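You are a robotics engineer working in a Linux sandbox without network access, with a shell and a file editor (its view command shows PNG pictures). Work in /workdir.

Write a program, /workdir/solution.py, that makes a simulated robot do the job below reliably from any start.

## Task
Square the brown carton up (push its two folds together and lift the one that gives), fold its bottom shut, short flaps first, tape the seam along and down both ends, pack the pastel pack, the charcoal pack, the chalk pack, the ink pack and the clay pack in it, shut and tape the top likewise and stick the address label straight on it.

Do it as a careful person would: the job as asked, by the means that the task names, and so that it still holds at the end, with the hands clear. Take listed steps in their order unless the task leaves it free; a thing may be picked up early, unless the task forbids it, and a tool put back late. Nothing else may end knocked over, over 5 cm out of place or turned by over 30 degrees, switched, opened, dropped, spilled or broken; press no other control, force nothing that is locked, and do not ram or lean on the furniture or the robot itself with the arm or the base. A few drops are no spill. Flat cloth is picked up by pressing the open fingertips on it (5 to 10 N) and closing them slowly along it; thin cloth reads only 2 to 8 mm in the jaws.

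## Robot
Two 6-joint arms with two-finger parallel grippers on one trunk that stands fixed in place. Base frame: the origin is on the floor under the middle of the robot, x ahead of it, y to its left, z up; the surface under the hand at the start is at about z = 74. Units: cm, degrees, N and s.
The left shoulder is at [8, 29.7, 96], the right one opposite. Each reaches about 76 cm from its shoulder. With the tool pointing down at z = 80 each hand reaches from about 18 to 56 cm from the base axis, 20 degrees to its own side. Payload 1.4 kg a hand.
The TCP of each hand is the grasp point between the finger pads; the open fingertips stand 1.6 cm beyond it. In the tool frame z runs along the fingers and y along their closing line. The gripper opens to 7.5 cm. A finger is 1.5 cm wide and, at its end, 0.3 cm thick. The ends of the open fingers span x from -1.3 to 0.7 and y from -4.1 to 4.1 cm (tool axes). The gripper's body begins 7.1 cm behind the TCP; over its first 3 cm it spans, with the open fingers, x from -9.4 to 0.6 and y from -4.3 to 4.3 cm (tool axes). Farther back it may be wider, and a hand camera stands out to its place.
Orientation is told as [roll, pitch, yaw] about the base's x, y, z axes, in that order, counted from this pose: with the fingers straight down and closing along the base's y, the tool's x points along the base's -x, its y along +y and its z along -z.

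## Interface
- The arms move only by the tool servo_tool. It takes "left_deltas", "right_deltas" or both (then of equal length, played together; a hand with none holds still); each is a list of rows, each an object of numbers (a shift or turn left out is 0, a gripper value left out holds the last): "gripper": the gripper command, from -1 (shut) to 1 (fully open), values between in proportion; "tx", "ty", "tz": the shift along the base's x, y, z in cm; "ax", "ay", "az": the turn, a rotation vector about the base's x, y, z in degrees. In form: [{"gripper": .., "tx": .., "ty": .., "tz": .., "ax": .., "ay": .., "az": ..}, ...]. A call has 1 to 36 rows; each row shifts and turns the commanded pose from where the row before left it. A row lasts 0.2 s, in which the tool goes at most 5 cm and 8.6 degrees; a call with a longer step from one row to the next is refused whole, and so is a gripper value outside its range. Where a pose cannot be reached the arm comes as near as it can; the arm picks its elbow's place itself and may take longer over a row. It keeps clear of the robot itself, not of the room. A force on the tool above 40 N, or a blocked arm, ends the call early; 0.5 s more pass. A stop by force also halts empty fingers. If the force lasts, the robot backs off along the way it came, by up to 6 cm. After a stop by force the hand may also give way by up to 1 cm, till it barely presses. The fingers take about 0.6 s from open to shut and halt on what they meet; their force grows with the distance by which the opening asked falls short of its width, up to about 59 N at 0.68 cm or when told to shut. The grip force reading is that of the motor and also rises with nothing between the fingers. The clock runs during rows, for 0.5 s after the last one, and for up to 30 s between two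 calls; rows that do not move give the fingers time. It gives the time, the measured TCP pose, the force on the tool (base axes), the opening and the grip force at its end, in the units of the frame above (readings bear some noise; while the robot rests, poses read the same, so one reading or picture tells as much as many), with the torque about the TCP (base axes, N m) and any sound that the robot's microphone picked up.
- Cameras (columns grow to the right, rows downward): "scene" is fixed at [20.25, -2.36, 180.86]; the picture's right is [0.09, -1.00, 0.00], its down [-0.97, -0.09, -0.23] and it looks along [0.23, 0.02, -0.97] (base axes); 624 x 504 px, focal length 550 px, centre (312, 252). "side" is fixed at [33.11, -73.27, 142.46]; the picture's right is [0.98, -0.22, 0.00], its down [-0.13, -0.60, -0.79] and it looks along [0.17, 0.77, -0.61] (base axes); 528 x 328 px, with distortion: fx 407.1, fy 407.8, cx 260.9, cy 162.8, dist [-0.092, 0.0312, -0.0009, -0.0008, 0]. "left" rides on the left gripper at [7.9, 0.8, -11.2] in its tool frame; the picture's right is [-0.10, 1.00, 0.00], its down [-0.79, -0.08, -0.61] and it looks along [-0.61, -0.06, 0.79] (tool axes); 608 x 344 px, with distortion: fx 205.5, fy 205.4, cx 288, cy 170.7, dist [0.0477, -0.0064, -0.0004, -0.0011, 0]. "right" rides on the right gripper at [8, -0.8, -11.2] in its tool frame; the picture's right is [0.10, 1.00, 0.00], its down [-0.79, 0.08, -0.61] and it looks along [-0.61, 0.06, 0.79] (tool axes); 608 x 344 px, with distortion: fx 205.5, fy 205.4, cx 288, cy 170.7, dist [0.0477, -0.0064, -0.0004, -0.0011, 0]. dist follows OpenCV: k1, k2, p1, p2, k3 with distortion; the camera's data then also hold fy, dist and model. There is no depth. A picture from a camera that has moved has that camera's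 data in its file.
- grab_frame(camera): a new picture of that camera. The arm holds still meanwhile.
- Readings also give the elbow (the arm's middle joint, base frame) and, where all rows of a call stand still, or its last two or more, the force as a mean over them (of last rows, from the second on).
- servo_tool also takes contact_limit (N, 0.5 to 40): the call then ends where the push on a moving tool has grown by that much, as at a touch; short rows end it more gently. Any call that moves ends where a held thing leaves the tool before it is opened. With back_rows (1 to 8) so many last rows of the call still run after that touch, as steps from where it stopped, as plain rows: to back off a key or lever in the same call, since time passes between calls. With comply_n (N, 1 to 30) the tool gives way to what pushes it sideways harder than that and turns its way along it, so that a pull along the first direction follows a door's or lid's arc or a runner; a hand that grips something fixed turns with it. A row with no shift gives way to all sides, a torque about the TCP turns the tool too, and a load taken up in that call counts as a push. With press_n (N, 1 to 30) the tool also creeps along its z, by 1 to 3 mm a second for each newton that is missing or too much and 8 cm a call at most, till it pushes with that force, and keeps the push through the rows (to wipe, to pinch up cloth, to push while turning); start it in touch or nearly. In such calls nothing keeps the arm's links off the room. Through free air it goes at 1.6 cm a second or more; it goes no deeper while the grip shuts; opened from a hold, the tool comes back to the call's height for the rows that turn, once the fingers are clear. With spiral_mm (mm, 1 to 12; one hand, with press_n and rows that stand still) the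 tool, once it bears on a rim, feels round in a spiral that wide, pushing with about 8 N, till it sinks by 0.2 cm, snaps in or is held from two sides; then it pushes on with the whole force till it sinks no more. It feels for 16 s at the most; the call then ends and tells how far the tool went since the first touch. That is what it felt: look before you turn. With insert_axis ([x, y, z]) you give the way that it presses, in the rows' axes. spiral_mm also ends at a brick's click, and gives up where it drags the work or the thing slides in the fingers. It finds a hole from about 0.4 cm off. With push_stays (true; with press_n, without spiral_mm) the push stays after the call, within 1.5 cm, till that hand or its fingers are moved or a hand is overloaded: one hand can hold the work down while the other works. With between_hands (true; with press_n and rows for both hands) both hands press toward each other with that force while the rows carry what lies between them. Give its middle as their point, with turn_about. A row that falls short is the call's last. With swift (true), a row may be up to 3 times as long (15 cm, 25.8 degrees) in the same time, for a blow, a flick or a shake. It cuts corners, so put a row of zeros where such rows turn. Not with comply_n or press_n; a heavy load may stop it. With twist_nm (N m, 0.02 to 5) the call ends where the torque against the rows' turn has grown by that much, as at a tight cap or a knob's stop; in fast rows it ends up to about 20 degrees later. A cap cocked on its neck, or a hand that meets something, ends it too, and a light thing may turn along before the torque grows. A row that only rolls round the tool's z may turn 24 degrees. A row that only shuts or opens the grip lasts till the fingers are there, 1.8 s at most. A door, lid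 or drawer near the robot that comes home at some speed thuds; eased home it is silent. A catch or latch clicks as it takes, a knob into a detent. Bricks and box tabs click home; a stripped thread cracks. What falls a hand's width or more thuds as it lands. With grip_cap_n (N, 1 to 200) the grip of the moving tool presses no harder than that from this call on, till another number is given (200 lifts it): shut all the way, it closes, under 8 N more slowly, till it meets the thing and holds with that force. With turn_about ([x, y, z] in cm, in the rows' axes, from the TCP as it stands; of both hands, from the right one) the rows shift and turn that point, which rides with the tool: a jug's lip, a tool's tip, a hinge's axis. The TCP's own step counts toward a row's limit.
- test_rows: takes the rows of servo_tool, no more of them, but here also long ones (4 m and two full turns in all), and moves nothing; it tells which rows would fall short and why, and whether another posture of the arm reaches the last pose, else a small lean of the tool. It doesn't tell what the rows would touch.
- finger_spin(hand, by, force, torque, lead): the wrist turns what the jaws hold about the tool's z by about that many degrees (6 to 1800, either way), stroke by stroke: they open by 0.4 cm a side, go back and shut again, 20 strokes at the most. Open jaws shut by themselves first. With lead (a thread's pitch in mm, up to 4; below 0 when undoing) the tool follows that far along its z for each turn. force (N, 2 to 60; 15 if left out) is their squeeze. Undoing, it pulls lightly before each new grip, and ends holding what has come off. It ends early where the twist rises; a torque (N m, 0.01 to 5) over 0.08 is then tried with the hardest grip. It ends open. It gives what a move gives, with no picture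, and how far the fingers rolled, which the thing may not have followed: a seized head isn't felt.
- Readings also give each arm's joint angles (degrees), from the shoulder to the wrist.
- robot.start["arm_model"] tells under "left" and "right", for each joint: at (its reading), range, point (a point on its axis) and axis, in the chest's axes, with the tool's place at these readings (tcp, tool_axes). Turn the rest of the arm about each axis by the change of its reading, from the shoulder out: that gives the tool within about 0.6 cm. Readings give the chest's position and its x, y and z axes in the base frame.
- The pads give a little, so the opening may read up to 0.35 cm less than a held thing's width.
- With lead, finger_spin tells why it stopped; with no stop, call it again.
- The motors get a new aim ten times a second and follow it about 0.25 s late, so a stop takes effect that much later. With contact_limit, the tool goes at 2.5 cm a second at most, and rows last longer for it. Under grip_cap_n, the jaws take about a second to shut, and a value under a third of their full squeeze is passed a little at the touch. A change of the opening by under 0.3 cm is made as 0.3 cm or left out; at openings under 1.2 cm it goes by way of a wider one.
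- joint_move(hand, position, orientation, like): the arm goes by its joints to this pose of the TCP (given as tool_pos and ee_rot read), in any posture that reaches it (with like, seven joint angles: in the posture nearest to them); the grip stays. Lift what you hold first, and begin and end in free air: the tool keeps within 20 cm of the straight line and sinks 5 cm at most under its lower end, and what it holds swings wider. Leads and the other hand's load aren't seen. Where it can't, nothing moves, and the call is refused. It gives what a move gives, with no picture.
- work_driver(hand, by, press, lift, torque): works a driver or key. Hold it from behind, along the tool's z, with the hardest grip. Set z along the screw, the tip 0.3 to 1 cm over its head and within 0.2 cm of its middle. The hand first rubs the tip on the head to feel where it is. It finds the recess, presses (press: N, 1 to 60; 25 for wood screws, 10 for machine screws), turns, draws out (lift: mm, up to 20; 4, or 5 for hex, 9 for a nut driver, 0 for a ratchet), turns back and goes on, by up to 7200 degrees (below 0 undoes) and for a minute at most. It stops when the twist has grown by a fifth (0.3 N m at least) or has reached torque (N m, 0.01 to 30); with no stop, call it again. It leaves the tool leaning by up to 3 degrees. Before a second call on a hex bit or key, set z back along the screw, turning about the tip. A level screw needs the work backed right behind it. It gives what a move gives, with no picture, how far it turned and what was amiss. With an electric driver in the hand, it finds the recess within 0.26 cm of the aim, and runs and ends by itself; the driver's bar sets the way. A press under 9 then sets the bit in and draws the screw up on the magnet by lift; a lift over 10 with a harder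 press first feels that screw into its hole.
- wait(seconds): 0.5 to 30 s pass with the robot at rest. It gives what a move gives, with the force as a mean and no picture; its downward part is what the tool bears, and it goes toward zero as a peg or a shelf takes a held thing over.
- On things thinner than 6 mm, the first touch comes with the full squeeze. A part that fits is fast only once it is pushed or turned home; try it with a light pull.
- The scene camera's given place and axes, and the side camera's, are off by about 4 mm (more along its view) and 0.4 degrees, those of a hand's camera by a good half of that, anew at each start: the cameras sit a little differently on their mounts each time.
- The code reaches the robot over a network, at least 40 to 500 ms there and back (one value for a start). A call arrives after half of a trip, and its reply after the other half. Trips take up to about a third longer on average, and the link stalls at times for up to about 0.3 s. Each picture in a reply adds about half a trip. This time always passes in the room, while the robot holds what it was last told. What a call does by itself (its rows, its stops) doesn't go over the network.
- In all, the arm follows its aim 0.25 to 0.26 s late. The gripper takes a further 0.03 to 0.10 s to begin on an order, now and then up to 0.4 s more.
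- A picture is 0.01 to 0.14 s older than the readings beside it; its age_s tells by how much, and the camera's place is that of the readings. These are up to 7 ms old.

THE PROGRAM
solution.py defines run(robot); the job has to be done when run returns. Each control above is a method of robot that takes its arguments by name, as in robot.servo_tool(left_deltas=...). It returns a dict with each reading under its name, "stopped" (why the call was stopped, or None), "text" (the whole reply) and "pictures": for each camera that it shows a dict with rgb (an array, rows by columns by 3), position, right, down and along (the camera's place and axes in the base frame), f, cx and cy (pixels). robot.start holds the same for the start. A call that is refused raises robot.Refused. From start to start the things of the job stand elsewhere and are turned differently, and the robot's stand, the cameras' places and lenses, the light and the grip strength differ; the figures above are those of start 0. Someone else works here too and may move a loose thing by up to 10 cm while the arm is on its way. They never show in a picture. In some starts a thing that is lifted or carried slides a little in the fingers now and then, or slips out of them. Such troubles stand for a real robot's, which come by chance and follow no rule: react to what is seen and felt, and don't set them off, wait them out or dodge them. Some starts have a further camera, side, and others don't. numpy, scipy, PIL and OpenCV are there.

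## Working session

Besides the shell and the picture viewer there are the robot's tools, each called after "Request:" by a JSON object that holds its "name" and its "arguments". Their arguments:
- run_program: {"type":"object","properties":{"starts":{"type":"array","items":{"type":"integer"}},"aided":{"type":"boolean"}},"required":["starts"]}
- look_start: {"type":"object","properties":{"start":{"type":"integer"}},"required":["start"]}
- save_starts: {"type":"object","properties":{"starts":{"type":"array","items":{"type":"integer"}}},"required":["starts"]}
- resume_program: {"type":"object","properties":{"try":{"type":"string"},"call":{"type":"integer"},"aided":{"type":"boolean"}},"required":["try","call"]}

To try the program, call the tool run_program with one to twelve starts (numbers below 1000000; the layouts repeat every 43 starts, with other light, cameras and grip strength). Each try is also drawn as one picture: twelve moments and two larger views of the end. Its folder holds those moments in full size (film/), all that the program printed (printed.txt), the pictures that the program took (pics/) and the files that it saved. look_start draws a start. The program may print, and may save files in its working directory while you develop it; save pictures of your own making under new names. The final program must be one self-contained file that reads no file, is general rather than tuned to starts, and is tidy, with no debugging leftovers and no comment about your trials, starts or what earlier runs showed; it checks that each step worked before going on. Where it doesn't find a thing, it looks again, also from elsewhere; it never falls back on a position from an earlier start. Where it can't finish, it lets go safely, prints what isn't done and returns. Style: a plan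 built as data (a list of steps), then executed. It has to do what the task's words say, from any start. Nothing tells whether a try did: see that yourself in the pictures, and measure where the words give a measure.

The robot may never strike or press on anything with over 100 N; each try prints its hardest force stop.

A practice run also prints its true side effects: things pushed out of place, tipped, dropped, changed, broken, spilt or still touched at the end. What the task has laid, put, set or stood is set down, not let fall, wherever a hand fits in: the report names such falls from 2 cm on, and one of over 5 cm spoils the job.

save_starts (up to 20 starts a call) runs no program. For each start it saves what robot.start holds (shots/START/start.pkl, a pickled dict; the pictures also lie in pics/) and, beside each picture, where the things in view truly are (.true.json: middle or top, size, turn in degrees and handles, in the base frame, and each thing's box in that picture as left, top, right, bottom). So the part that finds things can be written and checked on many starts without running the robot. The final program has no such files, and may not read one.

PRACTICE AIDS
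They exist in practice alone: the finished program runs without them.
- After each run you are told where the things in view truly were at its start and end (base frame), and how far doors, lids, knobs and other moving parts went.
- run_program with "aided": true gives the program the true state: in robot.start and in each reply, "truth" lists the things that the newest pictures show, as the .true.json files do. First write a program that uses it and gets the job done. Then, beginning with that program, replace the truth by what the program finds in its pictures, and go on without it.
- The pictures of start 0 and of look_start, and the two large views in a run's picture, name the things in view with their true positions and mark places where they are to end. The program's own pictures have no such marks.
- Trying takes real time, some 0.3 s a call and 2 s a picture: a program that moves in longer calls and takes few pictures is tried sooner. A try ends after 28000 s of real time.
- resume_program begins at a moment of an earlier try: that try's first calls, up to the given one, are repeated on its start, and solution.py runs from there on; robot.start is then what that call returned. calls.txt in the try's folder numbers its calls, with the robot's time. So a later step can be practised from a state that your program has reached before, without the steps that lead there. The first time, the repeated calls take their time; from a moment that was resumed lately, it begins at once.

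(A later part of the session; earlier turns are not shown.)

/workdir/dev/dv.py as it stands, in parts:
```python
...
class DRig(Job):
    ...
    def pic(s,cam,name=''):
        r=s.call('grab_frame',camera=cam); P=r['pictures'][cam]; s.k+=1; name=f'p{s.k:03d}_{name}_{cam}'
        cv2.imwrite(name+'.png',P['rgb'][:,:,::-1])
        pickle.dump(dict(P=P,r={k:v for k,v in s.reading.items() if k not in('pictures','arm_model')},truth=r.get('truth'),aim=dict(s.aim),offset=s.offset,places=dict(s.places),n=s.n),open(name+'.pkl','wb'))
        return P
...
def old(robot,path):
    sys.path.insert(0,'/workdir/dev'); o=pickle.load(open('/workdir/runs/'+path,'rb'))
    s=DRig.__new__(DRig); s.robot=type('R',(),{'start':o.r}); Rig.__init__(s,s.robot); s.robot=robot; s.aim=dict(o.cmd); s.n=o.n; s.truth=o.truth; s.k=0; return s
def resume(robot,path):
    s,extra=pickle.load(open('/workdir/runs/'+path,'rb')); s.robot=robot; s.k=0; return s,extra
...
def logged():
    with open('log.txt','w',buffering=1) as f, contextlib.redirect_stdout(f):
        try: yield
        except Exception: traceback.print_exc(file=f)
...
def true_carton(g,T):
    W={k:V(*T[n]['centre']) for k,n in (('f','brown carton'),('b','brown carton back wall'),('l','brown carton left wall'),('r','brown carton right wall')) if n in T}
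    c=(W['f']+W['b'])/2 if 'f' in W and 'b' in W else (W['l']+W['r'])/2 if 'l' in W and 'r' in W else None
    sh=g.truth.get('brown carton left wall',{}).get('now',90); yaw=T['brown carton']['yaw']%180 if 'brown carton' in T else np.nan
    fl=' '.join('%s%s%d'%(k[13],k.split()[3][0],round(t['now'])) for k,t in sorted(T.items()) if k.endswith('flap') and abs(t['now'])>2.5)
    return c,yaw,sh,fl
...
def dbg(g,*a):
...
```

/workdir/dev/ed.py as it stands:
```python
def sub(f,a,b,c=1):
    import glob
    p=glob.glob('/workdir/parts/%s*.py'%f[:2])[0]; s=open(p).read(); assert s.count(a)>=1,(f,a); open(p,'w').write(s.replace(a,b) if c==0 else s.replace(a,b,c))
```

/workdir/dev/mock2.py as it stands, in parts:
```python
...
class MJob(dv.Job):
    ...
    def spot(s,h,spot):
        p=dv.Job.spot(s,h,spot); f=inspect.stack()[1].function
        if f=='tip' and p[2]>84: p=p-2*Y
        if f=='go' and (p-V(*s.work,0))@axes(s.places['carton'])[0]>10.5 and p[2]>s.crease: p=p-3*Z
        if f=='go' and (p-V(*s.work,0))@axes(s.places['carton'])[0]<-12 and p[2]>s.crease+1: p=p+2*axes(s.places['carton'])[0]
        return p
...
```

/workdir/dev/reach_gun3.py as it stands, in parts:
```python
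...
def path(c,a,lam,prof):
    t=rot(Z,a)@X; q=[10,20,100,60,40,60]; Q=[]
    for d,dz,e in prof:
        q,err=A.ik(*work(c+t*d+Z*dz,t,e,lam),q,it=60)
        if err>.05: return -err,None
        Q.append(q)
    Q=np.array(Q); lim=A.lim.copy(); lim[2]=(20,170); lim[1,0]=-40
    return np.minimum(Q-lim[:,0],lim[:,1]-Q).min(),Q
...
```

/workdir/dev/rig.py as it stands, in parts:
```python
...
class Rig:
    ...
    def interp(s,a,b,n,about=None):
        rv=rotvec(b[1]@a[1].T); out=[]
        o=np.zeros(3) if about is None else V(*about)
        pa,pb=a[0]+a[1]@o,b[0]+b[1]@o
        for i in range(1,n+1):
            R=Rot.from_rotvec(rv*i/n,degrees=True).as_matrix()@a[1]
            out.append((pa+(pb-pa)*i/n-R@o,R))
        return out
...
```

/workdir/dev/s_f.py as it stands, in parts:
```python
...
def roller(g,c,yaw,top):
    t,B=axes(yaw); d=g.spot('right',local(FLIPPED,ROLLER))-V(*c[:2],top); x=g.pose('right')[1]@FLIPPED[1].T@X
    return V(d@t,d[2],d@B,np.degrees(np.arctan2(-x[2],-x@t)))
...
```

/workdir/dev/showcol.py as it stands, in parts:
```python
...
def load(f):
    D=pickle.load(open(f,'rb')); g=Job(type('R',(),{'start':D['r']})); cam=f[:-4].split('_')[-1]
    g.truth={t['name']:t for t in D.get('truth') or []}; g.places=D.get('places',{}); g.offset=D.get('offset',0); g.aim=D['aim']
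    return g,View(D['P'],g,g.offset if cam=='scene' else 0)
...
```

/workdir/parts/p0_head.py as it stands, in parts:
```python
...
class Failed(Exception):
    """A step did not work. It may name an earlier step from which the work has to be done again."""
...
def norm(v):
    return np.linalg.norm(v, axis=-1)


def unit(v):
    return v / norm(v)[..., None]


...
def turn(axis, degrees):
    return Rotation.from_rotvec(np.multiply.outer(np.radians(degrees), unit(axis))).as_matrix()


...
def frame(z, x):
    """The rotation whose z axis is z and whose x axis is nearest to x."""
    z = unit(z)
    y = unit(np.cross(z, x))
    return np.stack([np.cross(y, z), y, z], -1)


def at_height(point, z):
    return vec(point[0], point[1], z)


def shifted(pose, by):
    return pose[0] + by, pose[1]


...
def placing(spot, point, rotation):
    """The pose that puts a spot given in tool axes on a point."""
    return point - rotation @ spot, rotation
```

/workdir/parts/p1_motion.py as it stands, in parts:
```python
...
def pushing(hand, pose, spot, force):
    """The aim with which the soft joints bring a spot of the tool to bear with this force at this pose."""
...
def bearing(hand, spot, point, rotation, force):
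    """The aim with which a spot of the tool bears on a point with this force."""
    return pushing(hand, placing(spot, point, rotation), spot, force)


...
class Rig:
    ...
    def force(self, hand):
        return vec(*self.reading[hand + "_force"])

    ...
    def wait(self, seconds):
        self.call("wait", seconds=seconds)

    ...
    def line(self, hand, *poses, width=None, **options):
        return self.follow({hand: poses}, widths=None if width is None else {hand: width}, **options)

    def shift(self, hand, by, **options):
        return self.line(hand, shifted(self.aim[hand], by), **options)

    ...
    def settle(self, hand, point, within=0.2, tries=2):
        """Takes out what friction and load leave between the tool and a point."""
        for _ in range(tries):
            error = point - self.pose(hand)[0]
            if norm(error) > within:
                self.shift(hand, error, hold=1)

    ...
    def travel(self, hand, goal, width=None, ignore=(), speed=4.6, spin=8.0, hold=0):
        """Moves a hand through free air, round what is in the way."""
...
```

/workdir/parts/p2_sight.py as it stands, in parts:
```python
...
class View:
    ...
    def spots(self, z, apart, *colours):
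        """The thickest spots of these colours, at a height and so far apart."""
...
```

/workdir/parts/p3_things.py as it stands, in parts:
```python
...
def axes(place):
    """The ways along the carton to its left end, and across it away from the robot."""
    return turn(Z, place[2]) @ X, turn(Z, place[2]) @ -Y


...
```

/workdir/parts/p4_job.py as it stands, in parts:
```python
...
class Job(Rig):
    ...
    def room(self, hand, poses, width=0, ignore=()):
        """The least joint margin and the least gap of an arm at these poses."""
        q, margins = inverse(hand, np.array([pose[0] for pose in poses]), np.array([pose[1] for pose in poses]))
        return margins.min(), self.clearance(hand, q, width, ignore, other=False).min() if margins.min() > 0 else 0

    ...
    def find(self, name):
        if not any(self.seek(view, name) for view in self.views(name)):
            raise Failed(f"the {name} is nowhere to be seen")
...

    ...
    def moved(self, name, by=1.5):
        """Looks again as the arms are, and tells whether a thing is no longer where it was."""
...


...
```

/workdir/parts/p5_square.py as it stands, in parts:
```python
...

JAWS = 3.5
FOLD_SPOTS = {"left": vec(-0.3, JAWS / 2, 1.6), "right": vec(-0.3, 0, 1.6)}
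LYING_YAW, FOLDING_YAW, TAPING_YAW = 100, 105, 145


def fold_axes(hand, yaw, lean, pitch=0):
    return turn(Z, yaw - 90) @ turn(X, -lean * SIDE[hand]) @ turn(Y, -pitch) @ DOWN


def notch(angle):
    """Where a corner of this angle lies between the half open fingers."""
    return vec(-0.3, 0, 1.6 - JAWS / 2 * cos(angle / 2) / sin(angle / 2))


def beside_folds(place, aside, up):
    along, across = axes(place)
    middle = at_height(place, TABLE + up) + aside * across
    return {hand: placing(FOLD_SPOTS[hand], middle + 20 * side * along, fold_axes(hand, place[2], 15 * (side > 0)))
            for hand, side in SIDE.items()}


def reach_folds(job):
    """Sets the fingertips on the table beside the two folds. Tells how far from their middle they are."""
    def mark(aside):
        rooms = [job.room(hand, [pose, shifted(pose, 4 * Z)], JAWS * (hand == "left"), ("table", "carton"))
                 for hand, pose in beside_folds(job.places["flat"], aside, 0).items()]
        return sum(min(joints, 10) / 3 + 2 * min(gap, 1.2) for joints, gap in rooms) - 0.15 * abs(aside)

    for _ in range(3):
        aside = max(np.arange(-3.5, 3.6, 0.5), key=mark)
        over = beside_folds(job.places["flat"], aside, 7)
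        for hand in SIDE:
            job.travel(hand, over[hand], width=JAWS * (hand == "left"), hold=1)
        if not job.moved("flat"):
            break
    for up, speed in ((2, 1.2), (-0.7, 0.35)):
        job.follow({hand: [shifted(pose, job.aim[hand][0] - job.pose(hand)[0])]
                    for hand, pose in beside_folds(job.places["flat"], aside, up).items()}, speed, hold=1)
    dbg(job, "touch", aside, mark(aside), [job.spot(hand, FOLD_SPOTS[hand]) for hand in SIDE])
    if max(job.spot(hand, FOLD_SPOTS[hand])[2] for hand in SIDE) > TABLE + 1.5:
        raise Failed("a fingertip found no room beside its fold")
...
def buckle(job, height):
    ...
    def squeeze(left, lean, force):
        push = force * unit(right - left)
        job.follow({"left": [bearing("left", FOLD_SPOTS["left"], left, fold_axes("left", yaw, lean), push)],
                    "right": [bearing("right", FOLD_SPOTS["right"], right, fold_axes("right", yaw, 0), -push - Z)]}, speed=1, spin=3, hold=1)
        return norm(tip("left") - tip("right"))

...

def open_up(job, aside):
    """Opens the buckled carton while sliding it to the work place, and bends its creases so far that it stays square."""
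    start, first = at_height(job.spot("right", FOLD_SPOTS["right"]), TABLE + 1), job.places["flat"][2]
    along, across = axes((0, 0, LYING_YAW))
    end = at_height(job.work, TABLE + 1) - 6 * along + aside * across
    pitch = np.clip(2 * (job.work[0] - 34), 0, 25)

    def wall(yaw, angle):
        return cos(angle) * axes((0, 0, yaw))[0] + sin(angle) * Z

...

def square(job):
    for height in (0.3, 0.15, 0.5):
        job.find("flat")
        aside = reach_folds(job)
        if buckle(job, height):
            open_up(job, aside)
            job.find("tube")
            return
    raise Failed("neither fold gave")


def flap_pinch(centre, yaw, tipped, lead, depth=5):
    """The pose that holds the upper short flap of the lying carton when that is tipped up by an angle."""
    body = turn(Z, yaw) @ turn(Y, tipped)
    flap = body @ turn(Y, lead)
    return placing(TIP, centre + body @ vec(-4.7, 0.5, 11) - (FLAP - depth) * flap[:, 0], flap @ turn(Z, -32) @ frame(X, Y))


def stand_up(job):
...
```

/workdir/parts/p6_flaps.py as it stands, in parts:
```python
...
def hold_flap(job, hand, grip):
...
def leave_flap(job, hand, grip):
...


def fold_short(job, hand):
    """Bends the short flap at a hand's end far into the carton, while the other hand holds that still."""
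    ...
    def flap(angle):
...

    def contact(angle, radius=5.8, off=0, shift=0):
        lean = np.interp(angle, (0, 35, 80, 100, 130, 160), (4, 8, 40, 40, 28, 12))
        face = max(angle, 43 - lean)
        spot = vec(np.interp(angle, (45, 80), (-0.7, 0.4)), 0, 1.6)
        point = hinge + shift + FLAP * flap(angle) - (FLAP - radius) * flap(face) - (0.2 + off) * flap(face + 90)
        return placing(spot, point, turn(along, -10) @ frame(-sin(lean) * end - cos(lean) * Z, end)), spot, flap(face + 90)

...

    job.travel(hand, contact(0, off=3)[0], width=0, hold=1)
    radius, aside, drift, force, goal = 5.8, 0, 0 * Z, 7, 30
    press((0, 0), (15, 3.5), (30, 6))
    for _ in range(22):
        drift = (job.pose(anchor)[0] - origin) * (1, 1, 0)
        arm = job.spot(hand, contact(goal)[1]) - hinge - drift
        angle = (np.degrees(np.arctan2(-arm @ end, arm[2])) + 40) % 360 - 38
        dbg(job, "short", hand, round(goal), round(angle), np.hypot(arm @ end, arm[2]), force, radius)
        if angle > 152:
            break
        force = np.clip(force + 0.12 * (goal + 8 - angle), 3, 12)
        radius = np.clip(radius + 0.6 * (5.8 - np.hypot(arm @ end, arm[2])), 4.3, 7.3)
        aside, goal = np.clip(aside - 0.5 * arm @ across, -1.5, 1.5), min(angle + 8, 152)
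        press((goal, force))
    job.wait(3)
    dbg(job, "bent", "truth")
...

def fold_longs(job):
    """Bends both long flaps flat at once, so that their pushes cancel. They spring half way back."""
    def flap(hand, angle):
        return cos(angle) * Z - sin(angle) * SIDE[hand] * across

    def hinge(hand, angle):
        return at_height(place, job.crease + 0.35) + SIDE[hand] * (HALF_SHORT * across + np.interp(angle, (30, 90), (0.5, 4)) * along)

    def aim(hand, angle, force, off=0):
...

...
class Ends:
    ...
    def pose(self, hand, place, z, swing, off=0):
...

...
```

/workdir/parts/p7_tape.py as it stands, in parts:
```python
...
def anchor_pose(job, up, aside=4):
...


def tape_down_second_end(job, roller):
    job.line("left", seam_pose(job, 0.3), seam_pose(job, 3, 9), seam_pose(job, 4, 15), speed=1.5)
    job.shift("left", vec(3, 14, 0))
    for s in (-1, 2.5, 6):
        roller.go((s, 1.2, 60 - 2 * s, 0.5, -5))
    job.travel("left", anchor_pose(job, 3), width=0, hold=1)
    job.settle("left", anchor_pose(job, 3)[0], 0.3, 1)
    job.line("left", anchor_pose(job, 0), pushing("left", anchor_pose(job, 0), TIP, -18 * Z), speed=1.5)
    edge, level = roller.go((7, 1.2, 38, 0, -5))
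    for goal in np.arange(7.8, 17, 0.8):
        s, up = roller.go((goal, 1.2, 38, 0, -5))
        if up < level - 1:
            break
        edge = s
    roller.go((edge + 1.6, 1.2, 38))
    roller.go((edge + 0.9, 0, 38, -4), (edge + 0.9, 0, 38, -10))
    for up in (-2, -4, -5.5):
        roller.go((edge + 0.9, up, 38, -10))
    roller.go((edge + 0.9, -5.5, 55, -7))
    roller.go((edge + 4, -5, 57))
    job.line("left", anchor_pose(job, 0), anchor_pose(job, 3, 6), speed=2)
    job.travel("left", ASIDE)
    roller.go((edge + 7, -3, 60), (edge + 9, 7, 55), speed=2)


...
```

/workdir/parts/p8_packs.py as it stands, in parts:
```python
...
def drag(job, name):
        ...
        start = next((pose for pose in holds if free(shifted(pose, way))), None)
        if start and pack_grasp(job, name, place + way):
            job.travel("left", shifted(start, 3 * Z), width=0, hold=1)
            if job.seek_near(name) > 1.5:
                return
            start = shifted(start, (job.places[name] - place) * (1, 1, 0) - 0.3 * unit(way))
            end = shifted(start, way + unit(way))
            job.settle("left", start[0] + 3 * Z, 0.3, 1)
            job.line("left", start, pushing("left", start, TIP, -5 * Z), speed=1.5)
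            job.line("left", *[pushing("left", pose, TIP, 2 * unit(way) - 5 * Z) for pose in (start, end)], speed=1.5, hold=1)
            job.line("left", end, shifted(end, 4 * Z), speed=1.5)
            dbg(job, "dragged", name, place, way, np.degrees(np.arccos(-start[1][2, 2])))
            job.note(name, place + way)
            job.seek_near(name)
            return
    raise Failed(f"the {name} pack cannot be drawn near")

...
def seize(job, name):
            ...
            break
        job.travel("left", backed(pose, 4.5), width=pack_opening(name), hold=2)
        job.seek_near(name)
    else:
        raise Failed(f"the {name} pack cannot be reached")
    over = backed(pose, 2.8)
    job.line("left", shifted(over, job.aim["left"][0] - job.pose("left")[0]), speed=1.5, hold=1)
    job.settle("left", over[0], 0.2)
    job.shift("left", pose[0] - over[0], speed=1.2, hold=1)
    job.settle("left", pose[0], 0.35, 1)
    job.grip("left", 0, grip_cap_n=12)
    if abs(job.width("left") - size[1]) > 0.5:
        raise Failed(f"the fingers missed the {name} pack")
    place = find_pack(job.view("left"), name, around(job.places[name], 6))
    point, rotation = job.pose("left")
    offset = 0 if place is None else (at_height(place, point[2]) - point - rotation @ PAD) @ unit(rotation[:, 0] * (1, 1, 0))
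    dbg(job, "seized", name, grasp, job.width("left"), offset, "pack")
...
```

```bash
cd /workdir; python3 - <<'E'
import json,glob
for f in sorted(glob.glob('shots/14/**/*scene*.true.json',recursive=True))[:1]:
    for t in (lambda j: j if isinstance(j,list) else j.get('things',j))(json.load(open(f))):
        if 'carton' in t['name']: print({k:v for k,v in t.items() if k in('name','centre','size','hinge','axis','point','foot_top_z','handles','pivot')})
E
```

```text
{'name': 'brown carton', 'centre': [40.5, 5.5, 74.2], 'size': [22.0, 10.1, 0.4], 'foot_top_z': [74.0, 74.3]}
{'name': 'brown carton inside', 'size': [20.8, 13.8]}
{'name': 'brown carton back bottom flap', 'centre': [31.6, -9.5, 75.1], 'handles': [[28.6, -13.1, 75.1]], 'axis': [0.0, -1.0, 0.0], 'pivot': [35.4, -9.5, 75.1]}
{'name': 'brown carton front bottom flap', 'centre': [31.6, 5.5, 74.2], 'handles': [[28.6, 9.1, 74.2]], 'axis': [0.0, 1.0, 0.0], 'pivot': [35.4, 5.5, 74.2]}
{'name': 'brown carton back wall', 'centre': [40.5, -9.5, 75.1], 'axis': [-1.0, 0.0, 0.0], 'pivot': [40.5, -20.5, 74.9]}
{'name': 'brown carton left bottom flap', 'centre': [32.0, 9.0, 74.8], 'handles': [[29.0, 6.6, 74.9]], 'axis': [0.0, -1.0, 0.03], 'pivot': [35.8, 9.0, 74.8]}
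{'name': 'brown carton right wall', 'centre': [40.5, -13.0, 74.4], 'axis': [-1.0, 0.0, 0.0], 'pivot': [40.5, -5.5, 74.3]}
{'name': 'brown carton left wall', 'centre': [40.5, 9.0, 74.8], 'axis': [-1.0, 0.0, 0.0], 'pivot': [40.5, 1.5, 74.9]}
{'name': 'brown carton back top flap', 'centre': [49.4, -9.5, 75.1], 'handles': [[52.4, -9.5, 75.1]], 'axis': [0.0, 1.0, 0.0], 'pivot': [45.6, -9.5, 75.1]}
{'name': 'brown carton left top flap', 'centre': [49.0, 9.0, 74.8], 'handles': [[52.0, 9.0, 74.8]], 'axis': [0.0, 1.0, -0.03], 'pivot': [45.2, 9.0, 74.8]}
```

```bash
cd /workdir; sed -i 's/dbg(job, "short", hand, round(goal), round(angle), np.hypot(arm @ end, arm\[2\]), force, radius)/dbg(job, "short", hand, round(goal), round(angle), np.hypot(arm @ end, arm[2]), force, radius, arm @ across, "truth")/' parts/p6_flaps.py; cat > solution.py <<'E'
import sys; sys.path.insert(0,'/workdir/dev')
from dv import *
import dv
def run(robot):
    with logged():
        g,_=resume(robot,'082_start39/ck_04.pkl'); g.find('carton'); hold_flap(g,'left',short_grip)
        f=g.follow; k=[0]
        def follow(ways,*a,**kw):
            for i in range(len(next(iter(ways.values())))):
                f({h:w[i:i+1] for h,w in ways.items()},*a,**kw); g.pic('scene'); T=g.last; k[0]+=1
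                print('   tip',g.spot('right',TIP).round(1),'aim',(g.aim['right'][0]+g.aim['right'][1]@TIP).round(1),'L',g.pose('left')[0].round(1),'rw',T.get('brown carton right wall',{}).get('centre'),'lw',T.get('brown carton left wall',{}).get('centre'),*true_carton(g,T)[1:],g.force('right'))
                if k[0]>=7: g.pic('right'); raise Failed('enough')
        g.follow=follow
        fold_short(g,'right')
E
```

```text
(no output)
```

Request:
{"name": "resume_program", "arguments": {"try": "082_start39", "call": 84, "aided": true}}

```text
start 39: the program ran to its end; ended at 185 s after 27 calls; force stops 0; side effects: parcel left bottom is still touched; parcel right bottom is still touched; picture: runs/085_start39/film.png
truly, at the start (base frame, cm): brown carton middle [33.1, 3.2, 74.2], turned -80.0 degrees; pastel pack middle [41.2, 26.0, 75.2], turned -178.0 degrees; brown carton inside top [28.7, 2.5, 81.8], turned -80.0 degrees; charcoal pack middle [30.7, 37.0, 75.1], turned 94.0 degrees; chalk pack middle [55.1, 13.8, 75.4], turned -60.0 degrees; ink pack middle [63.8, 33.4, 76.0], turned -92.0 degrees; clay pack middle [63.3, 2.5, 75.2], turned -75.0 degrees; address label middle [68.5, -21.7, 81.5], turned -100.0 degrees; brown carton front bottom flap middle [24.3, 1.8, 74.2], turned to 0.0 degrees (shut 90.0, open 0.0); brown carton left bottom flap middle [24.1, 5.3, 74.8], turned to 0.0 degrees (shut 90.0, open 0.0); brown carton back bottom flap middle [26.8, -13.0, 75.1], turned to 0.0 degrees (shut 90.0, open 0.0); brown carton left wall middle [32.5, 6.7, 74.8], turned to 2.0 degrees (shut 90.0, open 0.0); brown carton back wall middle [35.6, -11.5, 75.1], turned to 178.0 degrees (shut 90.0, open 0.0); brown carton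 right bottom flap middle [27.8, -16.4, 74.4], turned to -0.0 degrees (shut 90.0, open 0.0); brown carton right wall middle [36.2, -15.0, 74.4], turned to 2.0 degrees (shut 90.0, open 0.0); brown carton front top flap middle [41.8, 4.7, 74.2], turned to 0.0 degrees (shut 90.0, open 0.0)
truly, at the end (base frame, cm): brown carton middle [34.2, -2.4, 86.6], turned -73.0 degrees; pastel pack middle [41.2, 26.0, 75.2], turned -178.0 degrees; brown carton inside top [41.6, -0.2, 91.1], turned -73.0 degrees; charcoal pack middle [30.7, 37.0, 75.1], turned 94.0 degrees; chalk pack middle [55.1, 13.8, 75.4], turned -60.0 degrees; ink pack middle [63.8, 33.4, 76.0], turned -92.0 degrees; clay pack middle [63.3, 2.5, 75.2], turned -75.0 degrees; address label middle [68.5, -21.7, 81.5], turned -100.0 degrees; brown carton left bottom flap middle [38.4, 10.4, 95.1], turned to -0.9 degrees (shut 90.0, open 0.0); brown carton right bottom flap middle [43.8, -7.5, 90.7], turned to 100.1 degrees (shut 90.0, open 0.0); brown carton right wall middle [44.9, -11.1, 86.6], turned to 88.7 degrees (shut 90.0, open 0.0); brown carton left wall middle [38.4, 10.3, 86.6], turned to 88.7 degrees (shut 90.0, open 0.0); brown carton back bottom flap middle [49.0, 1.7, 95.5], turned to -0.0 degrees (shut 90.0, open 0.0); brown carton front bottom flap middle [34.2, -2.4, 95.5], turned to -0.0 degrees (shut 90.0, open 0.0); brown carton back wall middle [49.0, 1.7, 86.6], turned to 91.3 degrees (shut 90.0, open 0.0); brown carton right top flap middle [44.8, -11.0, 78.2], turned to 1.3 degrees (shut 90.0, open 0.0)
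truly, parts that move: brown carton front bottom flap turns from 90 (shut) to 0 (open) degrees: 0 at the start, 0 to 0 on the way, -0 at the end; brown carton left bottom flap turns from 90 (shut) to 0 (open) degrees: 0 at the start, -10.8 to 1.7 on the way, -0.9 at the end; brown carton back bottom flap turns from 90 (shut) to 0 (open) degrees: 0 at the start, 0 to 0 on the way, -0 at the end; brown carton left wall turns from 90 (shut) to 0 (open) degrees: 2 at the start, 2 to 135 on the way, 88.7 at the end; brown carton back wall turns from 90 (shut) to 0 (open) degrees: 178 at the start, 45 to 178 on the way, 91.3 at the end; brown carton right bottom flap turns from 90 (shut) to 0 (open) degrees: -0 at the start, -0 to 100.1 on the way, 100.1 at the end; brown carton right wall turns from 90 (shut) to 0 (open) degrees: 2 at the start, 2 to 92.4 on the way, 88.7 at the end; brown carton front top flap turns from 90 (shut) to 0 (open) degrees: 0 at the start, 0 to 0 on the way, -0 at the end
```

```bash
cd /workdir/runs; grep -v -e '^  File' -e '^     ' -e '^    [a-z]' 085*/log.txt | cut -c1-220; ls 085*/*.png
```

```text
[85 t159] seek carton [ 41.5   0.5 105.3  86.8] err [ 0.2  0.3 -1.7] shear 87 
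[87 t163] seek carton [ 41.6   0.5 105.4  87.5] err [ 0.3  0.2 -1.6] shear 87 
[91 t168] hold left 0.3 | c [41.3  0.7 86.6] yaw 108 shear 88 
   tip [ 44.8 -12.5  98.9] aim [ 45.  -12.2  97.6] L [38.5 11.  95.5] rw [44.7, -10.0, 86.6] lw [37.9, 11.3, 86.6] 108.0 88.3  [ 0.  -0.1  1.3]
   tip [ 44.2 -10.1  98.3] aim [43.9 -8.7 96.5] L [38.4 10.9 95.5] rw [44.7, -10.0, 86.6] lw [37.9, 11.3, 86.6] 108.0 88.3 rb7 [-0.9 -2.3  2.3]
   tip [43.5 -7.8 97.6] aim [42.8 -5.8 95.3] L [38.5 10.9 95.5] rw [44.7, -10.0, 86.6] lw [37.9, 11.3, 86.6] 108.0 88.3 rb28 [ 0.7 -2.3  4.5]
[99 t178] short right 30 31 7.4 7 5.8 -0.3 | c [41.3  0.6 86.6] yaw 108 shear 88 rb29
   tip [42.9 -5.4 95.6] aim [42.4 -5.2 93.6] L [38.4 10.8 95.5] rw [44.7, -10.0, 86.6] lw [38.0, 11.3, 86.6] 108.0 88.3 rb52 [ 1.  -0.2  4.7]
[102 t180] short right 39 56 7.6 7.8 4.9 -0.2 | c [41.4  0.6 86.6] yaw 108 shear 88 rb53
   tip [42.7 -5.4 92.4] aim [42.  -6.5 91.3] L [38.9 10.1 95.6] rw [44.9, -11.1, 86.6] lw [38.4, 10.3, 86.7] 107.0 88.7 rb83 [2.2 2.2 3.7]
[105 t181] short right 64 82 6.4 6.8 4.3 -0.6 | c [41.7 -0.4 86.7] yaw 107 shear 89 rb83
   tip [43.1 -6.2 91.3] aim [43.2 -7.9 89.5] L [38.9 10.2 95.6] rw [44.9, -11.1, 86.6] lw [38.4, 10.3, 86.7] 107.0 88.7 rb95 [0.3 2.  3.3]
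[108 t183] short right 90 94 5.0 5.5 4.3 -0.4 | c [41.7 -0.4 86.7] yaw 107 shear 89 rb95
   tip [43.6 -6.4 90.9] aim [43.4 -8.1 88.1] L [38.9 10.3 95.5] rw [44.9, -11.1, 86.6] lw [38.4, 10.3, 86.6] 107.0 88.7 rb100 [-0.9  0.9  4.3]
Traceback (most recent call last):
dv.Failed: enough
085_start39/film.png
085_start39/p001_s04_scene.png
085_start39/p002_s04_scene.png
085_start39/p003__scene.png
085_start39/p004__scene.png
085_start39/p005__scene.png
085_start39/p006__scene.png
085_start39/p007__scene.png
085_start39/p008__scene.png
085_start39/p009__scene.png
085_start39/p010__right.png
```

```bash
cd /workdir; ls runs/082_start39/film runs/082_start10/film | tr '\n' ' '; python3 - <<'E'
import cv2,glob,numpy as np
ims=[]
for d in ('082_start39','082_start10'):
    f=sorted(glob.glob(f'/workdir/runs/{d}/film/*.png'))[-2]; im=cv2.imread(f); print(f,im.shape); ims.append(cv2.resize(im[120:330,190:450],None,fx=2.2,fy=2.2,interpolation=cv2.INTER_CUBIC))
cv2.imwrite('/workdir/v/a.png',np.hstack(ims))
E
```

```text
runs/082_start10/film: 00_0s.png 01_17s.png 02_29s.png 03_56s.png 04_68s.png 05_88s.png 06_95s.png 07_102s.png 08_137s.png 09_170s.png 10_190s.png 11_220s.png  runs/082_start39/film: 00_0s.png 01_19s.png 02_34s.png 03_48s.png 04_65s.png 05_83s.png 06_90s.png 07_100s.png 08_130s.png 09_153s.png 10_178s.png 11_204s.png /workdir/runs/082_start39/film/10_178s.png (400, 640, 3)
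/workdir/runs/082_start10/film/10_190s.png (400, 640, 3)
```

View /workdir/v/a.png

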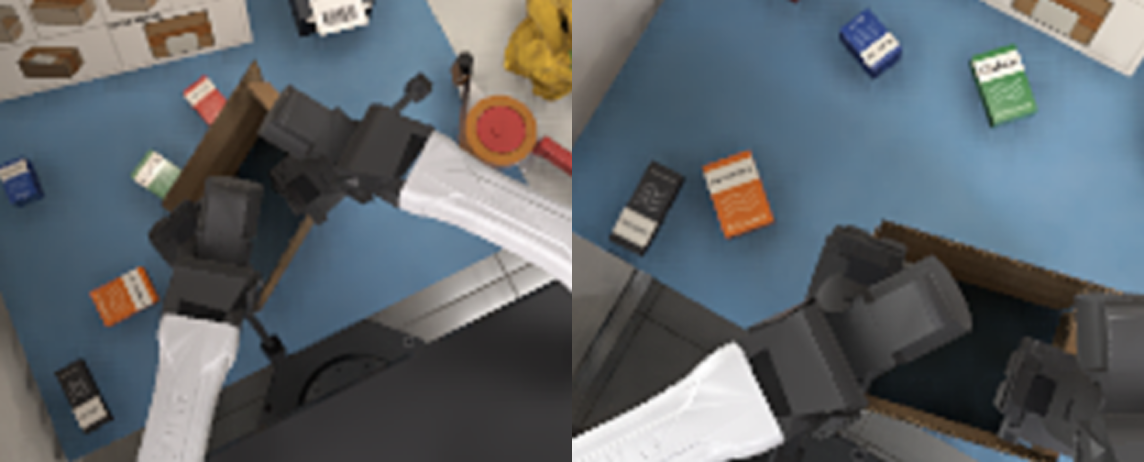

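```bash
cd /workdir/dev; python3 - <<'E'
from ed import sub
import re
p='/workdir/parts/p5_square.py'; s=open(p).read()
a=s.index('JAWS = 3.5'); b=s.index('def open_up')
s=s[:a]+'''JAWS = 3.5
SHUT_TIP, OUTER_TIP = vec(-0.3, 0, 1.6), vec(-0.3, JAWS / 2, 1.6)
LYING_YAW, FOLDING_YAW, TAPING_YAW = 100, 105, 145


def fold_axes(hand, yaw, lean, pitch=0):
    return turn(Z, yaw - 90) @ turn(X, -lean * SIDE[hand]) @ turn(Y, -pitch) @ DOWN


def notch(angle):
    """Where a corner of this angle lies between the half open fingers."""
    return vec(-0.3, 0, 1.6 - JAWS / 2 * cos(angle / 2) / sin(angle / 2))


def beside_folds(place, aside, up):
    along, across = axes(place)
    middle = at_height(place, TABLE + up) + aside * across
    return {hand: placing(SHUT_TIP, middle + 20 * side * along, fold_axes(hand, place[2], 32 * (side > 0))) for hand, side in SIDE.items()}


def reach_folds(job):
    """Sets the shut fingertips on the table beside the two folds. Tells how far from their middle they are."""
    def mark(aside):
        rooms = [job.room(hand, [pose, shifted(pose, 4 * Z)], 0, ("table", "carton"))
                 for hand, pose in beside_folds(job.places["flat"], aside, 0).items()]
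        return sum(min(joints, 10) / 3 + 2 * min(gap, 1.2) for joints, gap in rooms) - 0.15 * abs(aside)

    for _ in range(3):
        aside = max(np.arange(-3.5, 3.6, 0.5), key=mark)
        for hand, pose in beside_folds(job.places["flat"], aside, 7).items():
            job.travel(hand, pose, width=0, hold=1)
        if not job.moved("flat"):
            break
    for up, speed in ((2, 1.2), (-0.6, 0.3)):
        job.follow({hand: [shifted(pose, job.aim[hand][0] - job.pose(hand)[0])]
                    for hand, pose in beside_folds(job.places["flat"], aside, up).items()}, speed, hold=1)
    dbg(job, "touch", aside, mark(aside), [job.spot(hand, SHUT_TIP) for hand in SIDE], job.force("left"), job.force("right"))
    if max(job.spot(hand, SHUT_TIP)[2] for hand in SIDE) > TABLE + 1.5:
        raise Failed("a fingertip found no room beside its fold")
    return aside


class Folds:
    """Pushes the flat carton's folds together between a fingertip of each hand."""

    def __init__(self, job, spot):
        self.job, self.spots, self.yaw = job, {"left": spot, "right": SHUT_TIP}, job.places["flat"][2]
        self.along = axes(job.places["flat"])[0]
        self.left = self.tip("left")
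        self.right = at_height(self.left - 37.4 * self.along, self.tip("right")[2] + 0.1)

    def tip(self, hand):
        return self.job.spot(hand, self.spots[hand])

    def squeeze(self, force, lean, tilt=0, down=0):
        """Pushes with the left fold lifted to a tilt, and tells how far apart the fingertips are."""
        left = self.left - 37 * (1 - cos(tilt)) * self.along + 37 * sin(tilt) * Z
        push = force * unit(self.right - left)
        self.job.follow({"left": [bearing("left", self.spots["left"], left, fold_axes("left", self.yaw, lean), push - down * Z)],
                         "right": [self.pusher(-push)]}, speed=1, spin=3, hold=1)
        return norm(self.tip("left") - self.tip("right"))

    def pusher(self, force):
        return bearing("right", SHUT_TIP, self.right, fold_axes("right", self.yaw, 0), force - Z)

    def buckle(self, lean, down):
        """Pushes ever harder while lifting the left fold. Tells whether it gave."""
        self.job.line("right", self.pusher(3 * self.along), speed=1, hold=1)
        gaps = [self.squeeze(7, lean, down=down)]
        dbg(self.job, "height", self.tip("left")[2] - self.left[2])
        self.left, self.right = self.tip("left"), self.tip("right")
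        for force in range(8, 27, 3):
            gaps.append(self.squeeze(force, lean + 25, 18))
            if gaps[-1] < max(gaps) - 1:
                break
        dbg(self.job, "gaps", force, vec(*gaps), "truth")
        return 1 < max(gaps) - gaps[-1] < 3.5

    def lay_down(self, lean):
        self.squeeze(5, lean + 25, 18)
        self.left, self.right = self.left - 2 * self.along, self.right - 2 * self.along
        self.squeeze(4, lean, 1)
        self.left, self.right = self.left + 1.2 * self.along + 0.3 * Z, self.right - 0.8 * self.along
        self.squeeze(0, lean, 1)


def raise_tip(job, height):
    level = job.pose("left")[0][2] + height
    for _ in range(10):
        if level - job.pose("left")[0][2] > 0.07:
            job.shift("left", Z * min(level - job.pose("left")[0][2] + 0.15, 0.5), hold=1)


def loosen(job, height):
    """Makes the creases give for the first time: a fingertip at this height has to meet the left fold at its very hinge."""
    raise_tip(job, height)
    folds = Folds(job, SHUT_TIP)
    gave = folds.buckle(32, 0 if height else 2)
    folds.lay_down(32)
    return gave


def straddle_fold(job, floor):
    """Brings the left hand's half open fingers over the left fold, the outer one just over the table."""
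    tip, yaw = job.spot("left", SHUT_TIP), job.places["flat"][2]
    over, down = (placing(OUTER_TIP, at_height(tip, floor + up), fold_axes("left", yaw, 15)) for up in (3, 0.2))
    job.line("left", shifted(job.aim["left"], 3 * Z), over, width=JAWS, hold=2)
    job.line("left", shifted(down, job.aim["left"][0] - job.pose("left")[0]), speed=0.5, hold=1)
    job.settle("left", down[0], 0.15)
    dbg(job, "straddled", job.spot("left", OUTER_TIP)[2] - floor, "truth")


'''+s[b:]
s=s.replace('FOLD_SPOTS["right"]','SHUT_TIP').replace('FOLD_SPOTS["left"]','OUTER_TIP')
a=s.index('def square(job)'); b=s.index('def flap_pinch')
s=s[:a]+'''def square(job):
    for height in (0, 0.3, 0.45):
        job.find("flat")
        aside = reach_folds(job)
        floor = job.spot("left", SHUT_TIP)[2]
        if loosen(job, height):
            straddle_fold(job, floor)
            folds = Folds(job, OUTER_TIP)
            if folds.buckle(15, 0):
                open_up(job, aside)
                job.find("tube")
                return
            folds.lay_down(15)
        job.follow({hand: [shifted(job.aim[hand], 7 * Z)] for hand in SIDE})
    raise Failed("neither fold gave")


'''+s[b:]
open(p,'w').write(s)

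p='/workdir/parts/p6_flaps.py'; s=open(p).read()
a=s.index('    def contact(angle'); b=s.index('def fold_longs')
s=s[:a]+'''    def contact(angle, radius=5.8, off=0, shift=0, spin=None):
        """As the flap goes down, the hand spins till its flat side faces the end wall."""
        lean = np.interp(angle, (0, 60, 80, 100, 130, 160), (28, 30, 38, 40, 28, 12))
        spin = np.interp(angle, (55, 100), (0, 90)) if spin is None else spin
        rotation = turn(along, -10) @ frame(-sin(lean) * end - cos(lean) * Z, sin(spin) * end - cos(spin) * across)
        spot = vec(0.4 * sin(spin), 0, 1.6)
        return placing(spot, hinge + shift + radius * flap(angle) - (0.3 + off) * flap(angle + 90), rotation), spot, flap(angle + 90)

    def press(*steps):
        ways = {hand: [], anchor: []}
        for angle, force in steps:
            pose, spot, normal = contact(angle, radius, shift=drift + aside * across)
            ways[hand].append(pushing(hand, pose, spot, force * normal))
            ways[anchor].append(pushing(anchor, rest, 0 * Z, -0.6 * force * normal * (1, 1, 0)))
        job.follow(ways, speed=1.2, spin=5)

    job.travel(hand, contact(0, off=3)[0], width=0, hold=1)
    job.settle(hand, contact(0, off=3)[0][0], 0.3, 1)
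    lag = job.aim[hand][0] - contact(0, off=3)[0][0]
    radius, aside, drift, force, goal = 5.8 + lag[2], lag @ across, 0 * Z, 5.5, 30
    press((0, 0), (15, 3), (30, 5))
    for _ in range(22):
        drift = (job.pose(anchor)[0] - origin) * (1, 1, 0)
        arm = job.spot(hand, contact(goal)[1]) - hinge - drift
        angle = (np.degrees(np.arctan2(-arm @ end, arm[2])) + 40) % 360 - 38
        dbg(job, "short", hand, round(goal), round(angle), np.hypot(arm @ end, arm[2]), force, radius, arm @ across, "truth")
        if angle > 152:
            break
        force = np.clip(force + 0.12 * (goal + 6 - angle), 3, 11)
        radius = np.clip(radius + 0.3 * (5.8 - np.hypot(arm @ end, arm[2])), 5, 7)
        aside, goal = np.clip(aside - 0.5 * arm @ across, -1.5, 1.5), min(angle + 10, 152)
        press((goal, force))
    job.wait(3)
    dbg(job, "bent", "truth")
    steps = [step for step in ((130, 5.8, 0), (100, 5.8, 0), (80, 5.8, 4)) if step[0] < angle] + [(30, 5.8, 7)]
    job.follow({hand: [contact(*step, drift, np.interp(goal, (55, 100), (0, 90)))[0] for step in steps], anchor: [rest] * len(steps)}, speed=2)
    if angle < 145:
        raise Failed(f"the {hand} short flap did not bend far enough")


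def fold_shorts(job):
    job.find("carton")
    hold_flap(job, "left", short_grip)
    fold_short(job, "right")
    hold_flap(job, "right", long_grip)
    leave_flap(job, "left", short_grip)
    fold_short(job, "left")
    leave_flap(job, "right", long_grip)
    job.flaps = (90, 0)


'''+s[b:]
open(p,'w').write(s)
sub('p7','''    roller.go((edge + 4, -5, 57))
''','''    roller.go((edge + 2.5, -5, 57))
''')
sub('p7','roller.go((edge + 7, -3, 60), (edge + 9, 7, 55), speed=2)','roller.go((edge + 3, 4, 50), (edge - 3, 8, 45), speed=2)')
sub('p7','''pushing("left", anchor_pose(job, 0), TIP, -18 * Z), speed=1.5)''','''pushing("left", anchor_pose(job, 0), TIP, -18 * Z), speed=0.9)''')
sub('p8','''job.line("left", start, pushing("left", start, TIP, -5 * Z), speed=1.5)''','''job.line("left", start, pushing("left", start, TIP, -5 * Z), speed=0.6)''')
sub('p8','job.shift("left", pose[0] - over[0], speed=1.2, hold=1)','job.shift("left", pose[0] - over[0], speed=0.6, hold=1)')
E
export OMP_NUM_THREADS=1 OPENBLAS_NUM_THREADS=1 LAST=5; sed -i "s/if f=='tip' and p\[2\]>84: p=p-2\*Y/if f=='tip' and p[2]>83: p=p-2*Y/" mock2.py; (python3 mock2.py $(seq 0 19) > /tmp/a.txt & python3 mock2.py $(seq 20 39) > /tmp/b.txt; wait); cat /tmp/a.txt /tmp/b.txt | grep '|' | cut -c1-230
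```

```text
3 f18 W[40  0] |3 reach_folds:pastel -0.4 buckle:pastel -0.4 buckle:mount -0.2 t227
12 f34 W[43  0] |5 hold_flap>:mr 0.1 leave_flap:mr 0.1 t220
13 f23 W[40  0] |3 reach_folds:chalk -0.6 buckle:chalk -0.6 t220
18 f17 W[40  0] |3 buckle:ml -17.5 lay_down:ml -17.5 open_up:ml 0.4 t227
23 f24 W[40  0] |3 reach_folds:pastel -0.6 buckle:pastel -0.6 t221
24 f18 W[40  0] |3 reach_folds:pastel -0.6 buckle:pastel -0.6 t223
26 f34 W[43  0] |5 hold_flap>:mr 0.1 leave_flap:mr 0.1 t220
28 f33 W[43  0] |5 hold_flap>:mr 0.8 leave_flap:mr 0.8 t221
30 f23 W[40  0] |3 reach_folds:chalk -0.6 buckle:chalk -0.6 lay_down:chalk -0.2 t220
35 f18 W[40  0] |3 reach_folds:pastel -0.2 buckle:pastel -0.2 t220
37 f16 W[40  0] |2 take_gun:mount -0.5 |3 reach_folds:mount -0.3 buckle:mount -0.1 lay_down:mount -0.3 t236
38 f23 W[40  0] |3 reach_folds:pastel -0.0 buckle:pastel -0.0 t222
```

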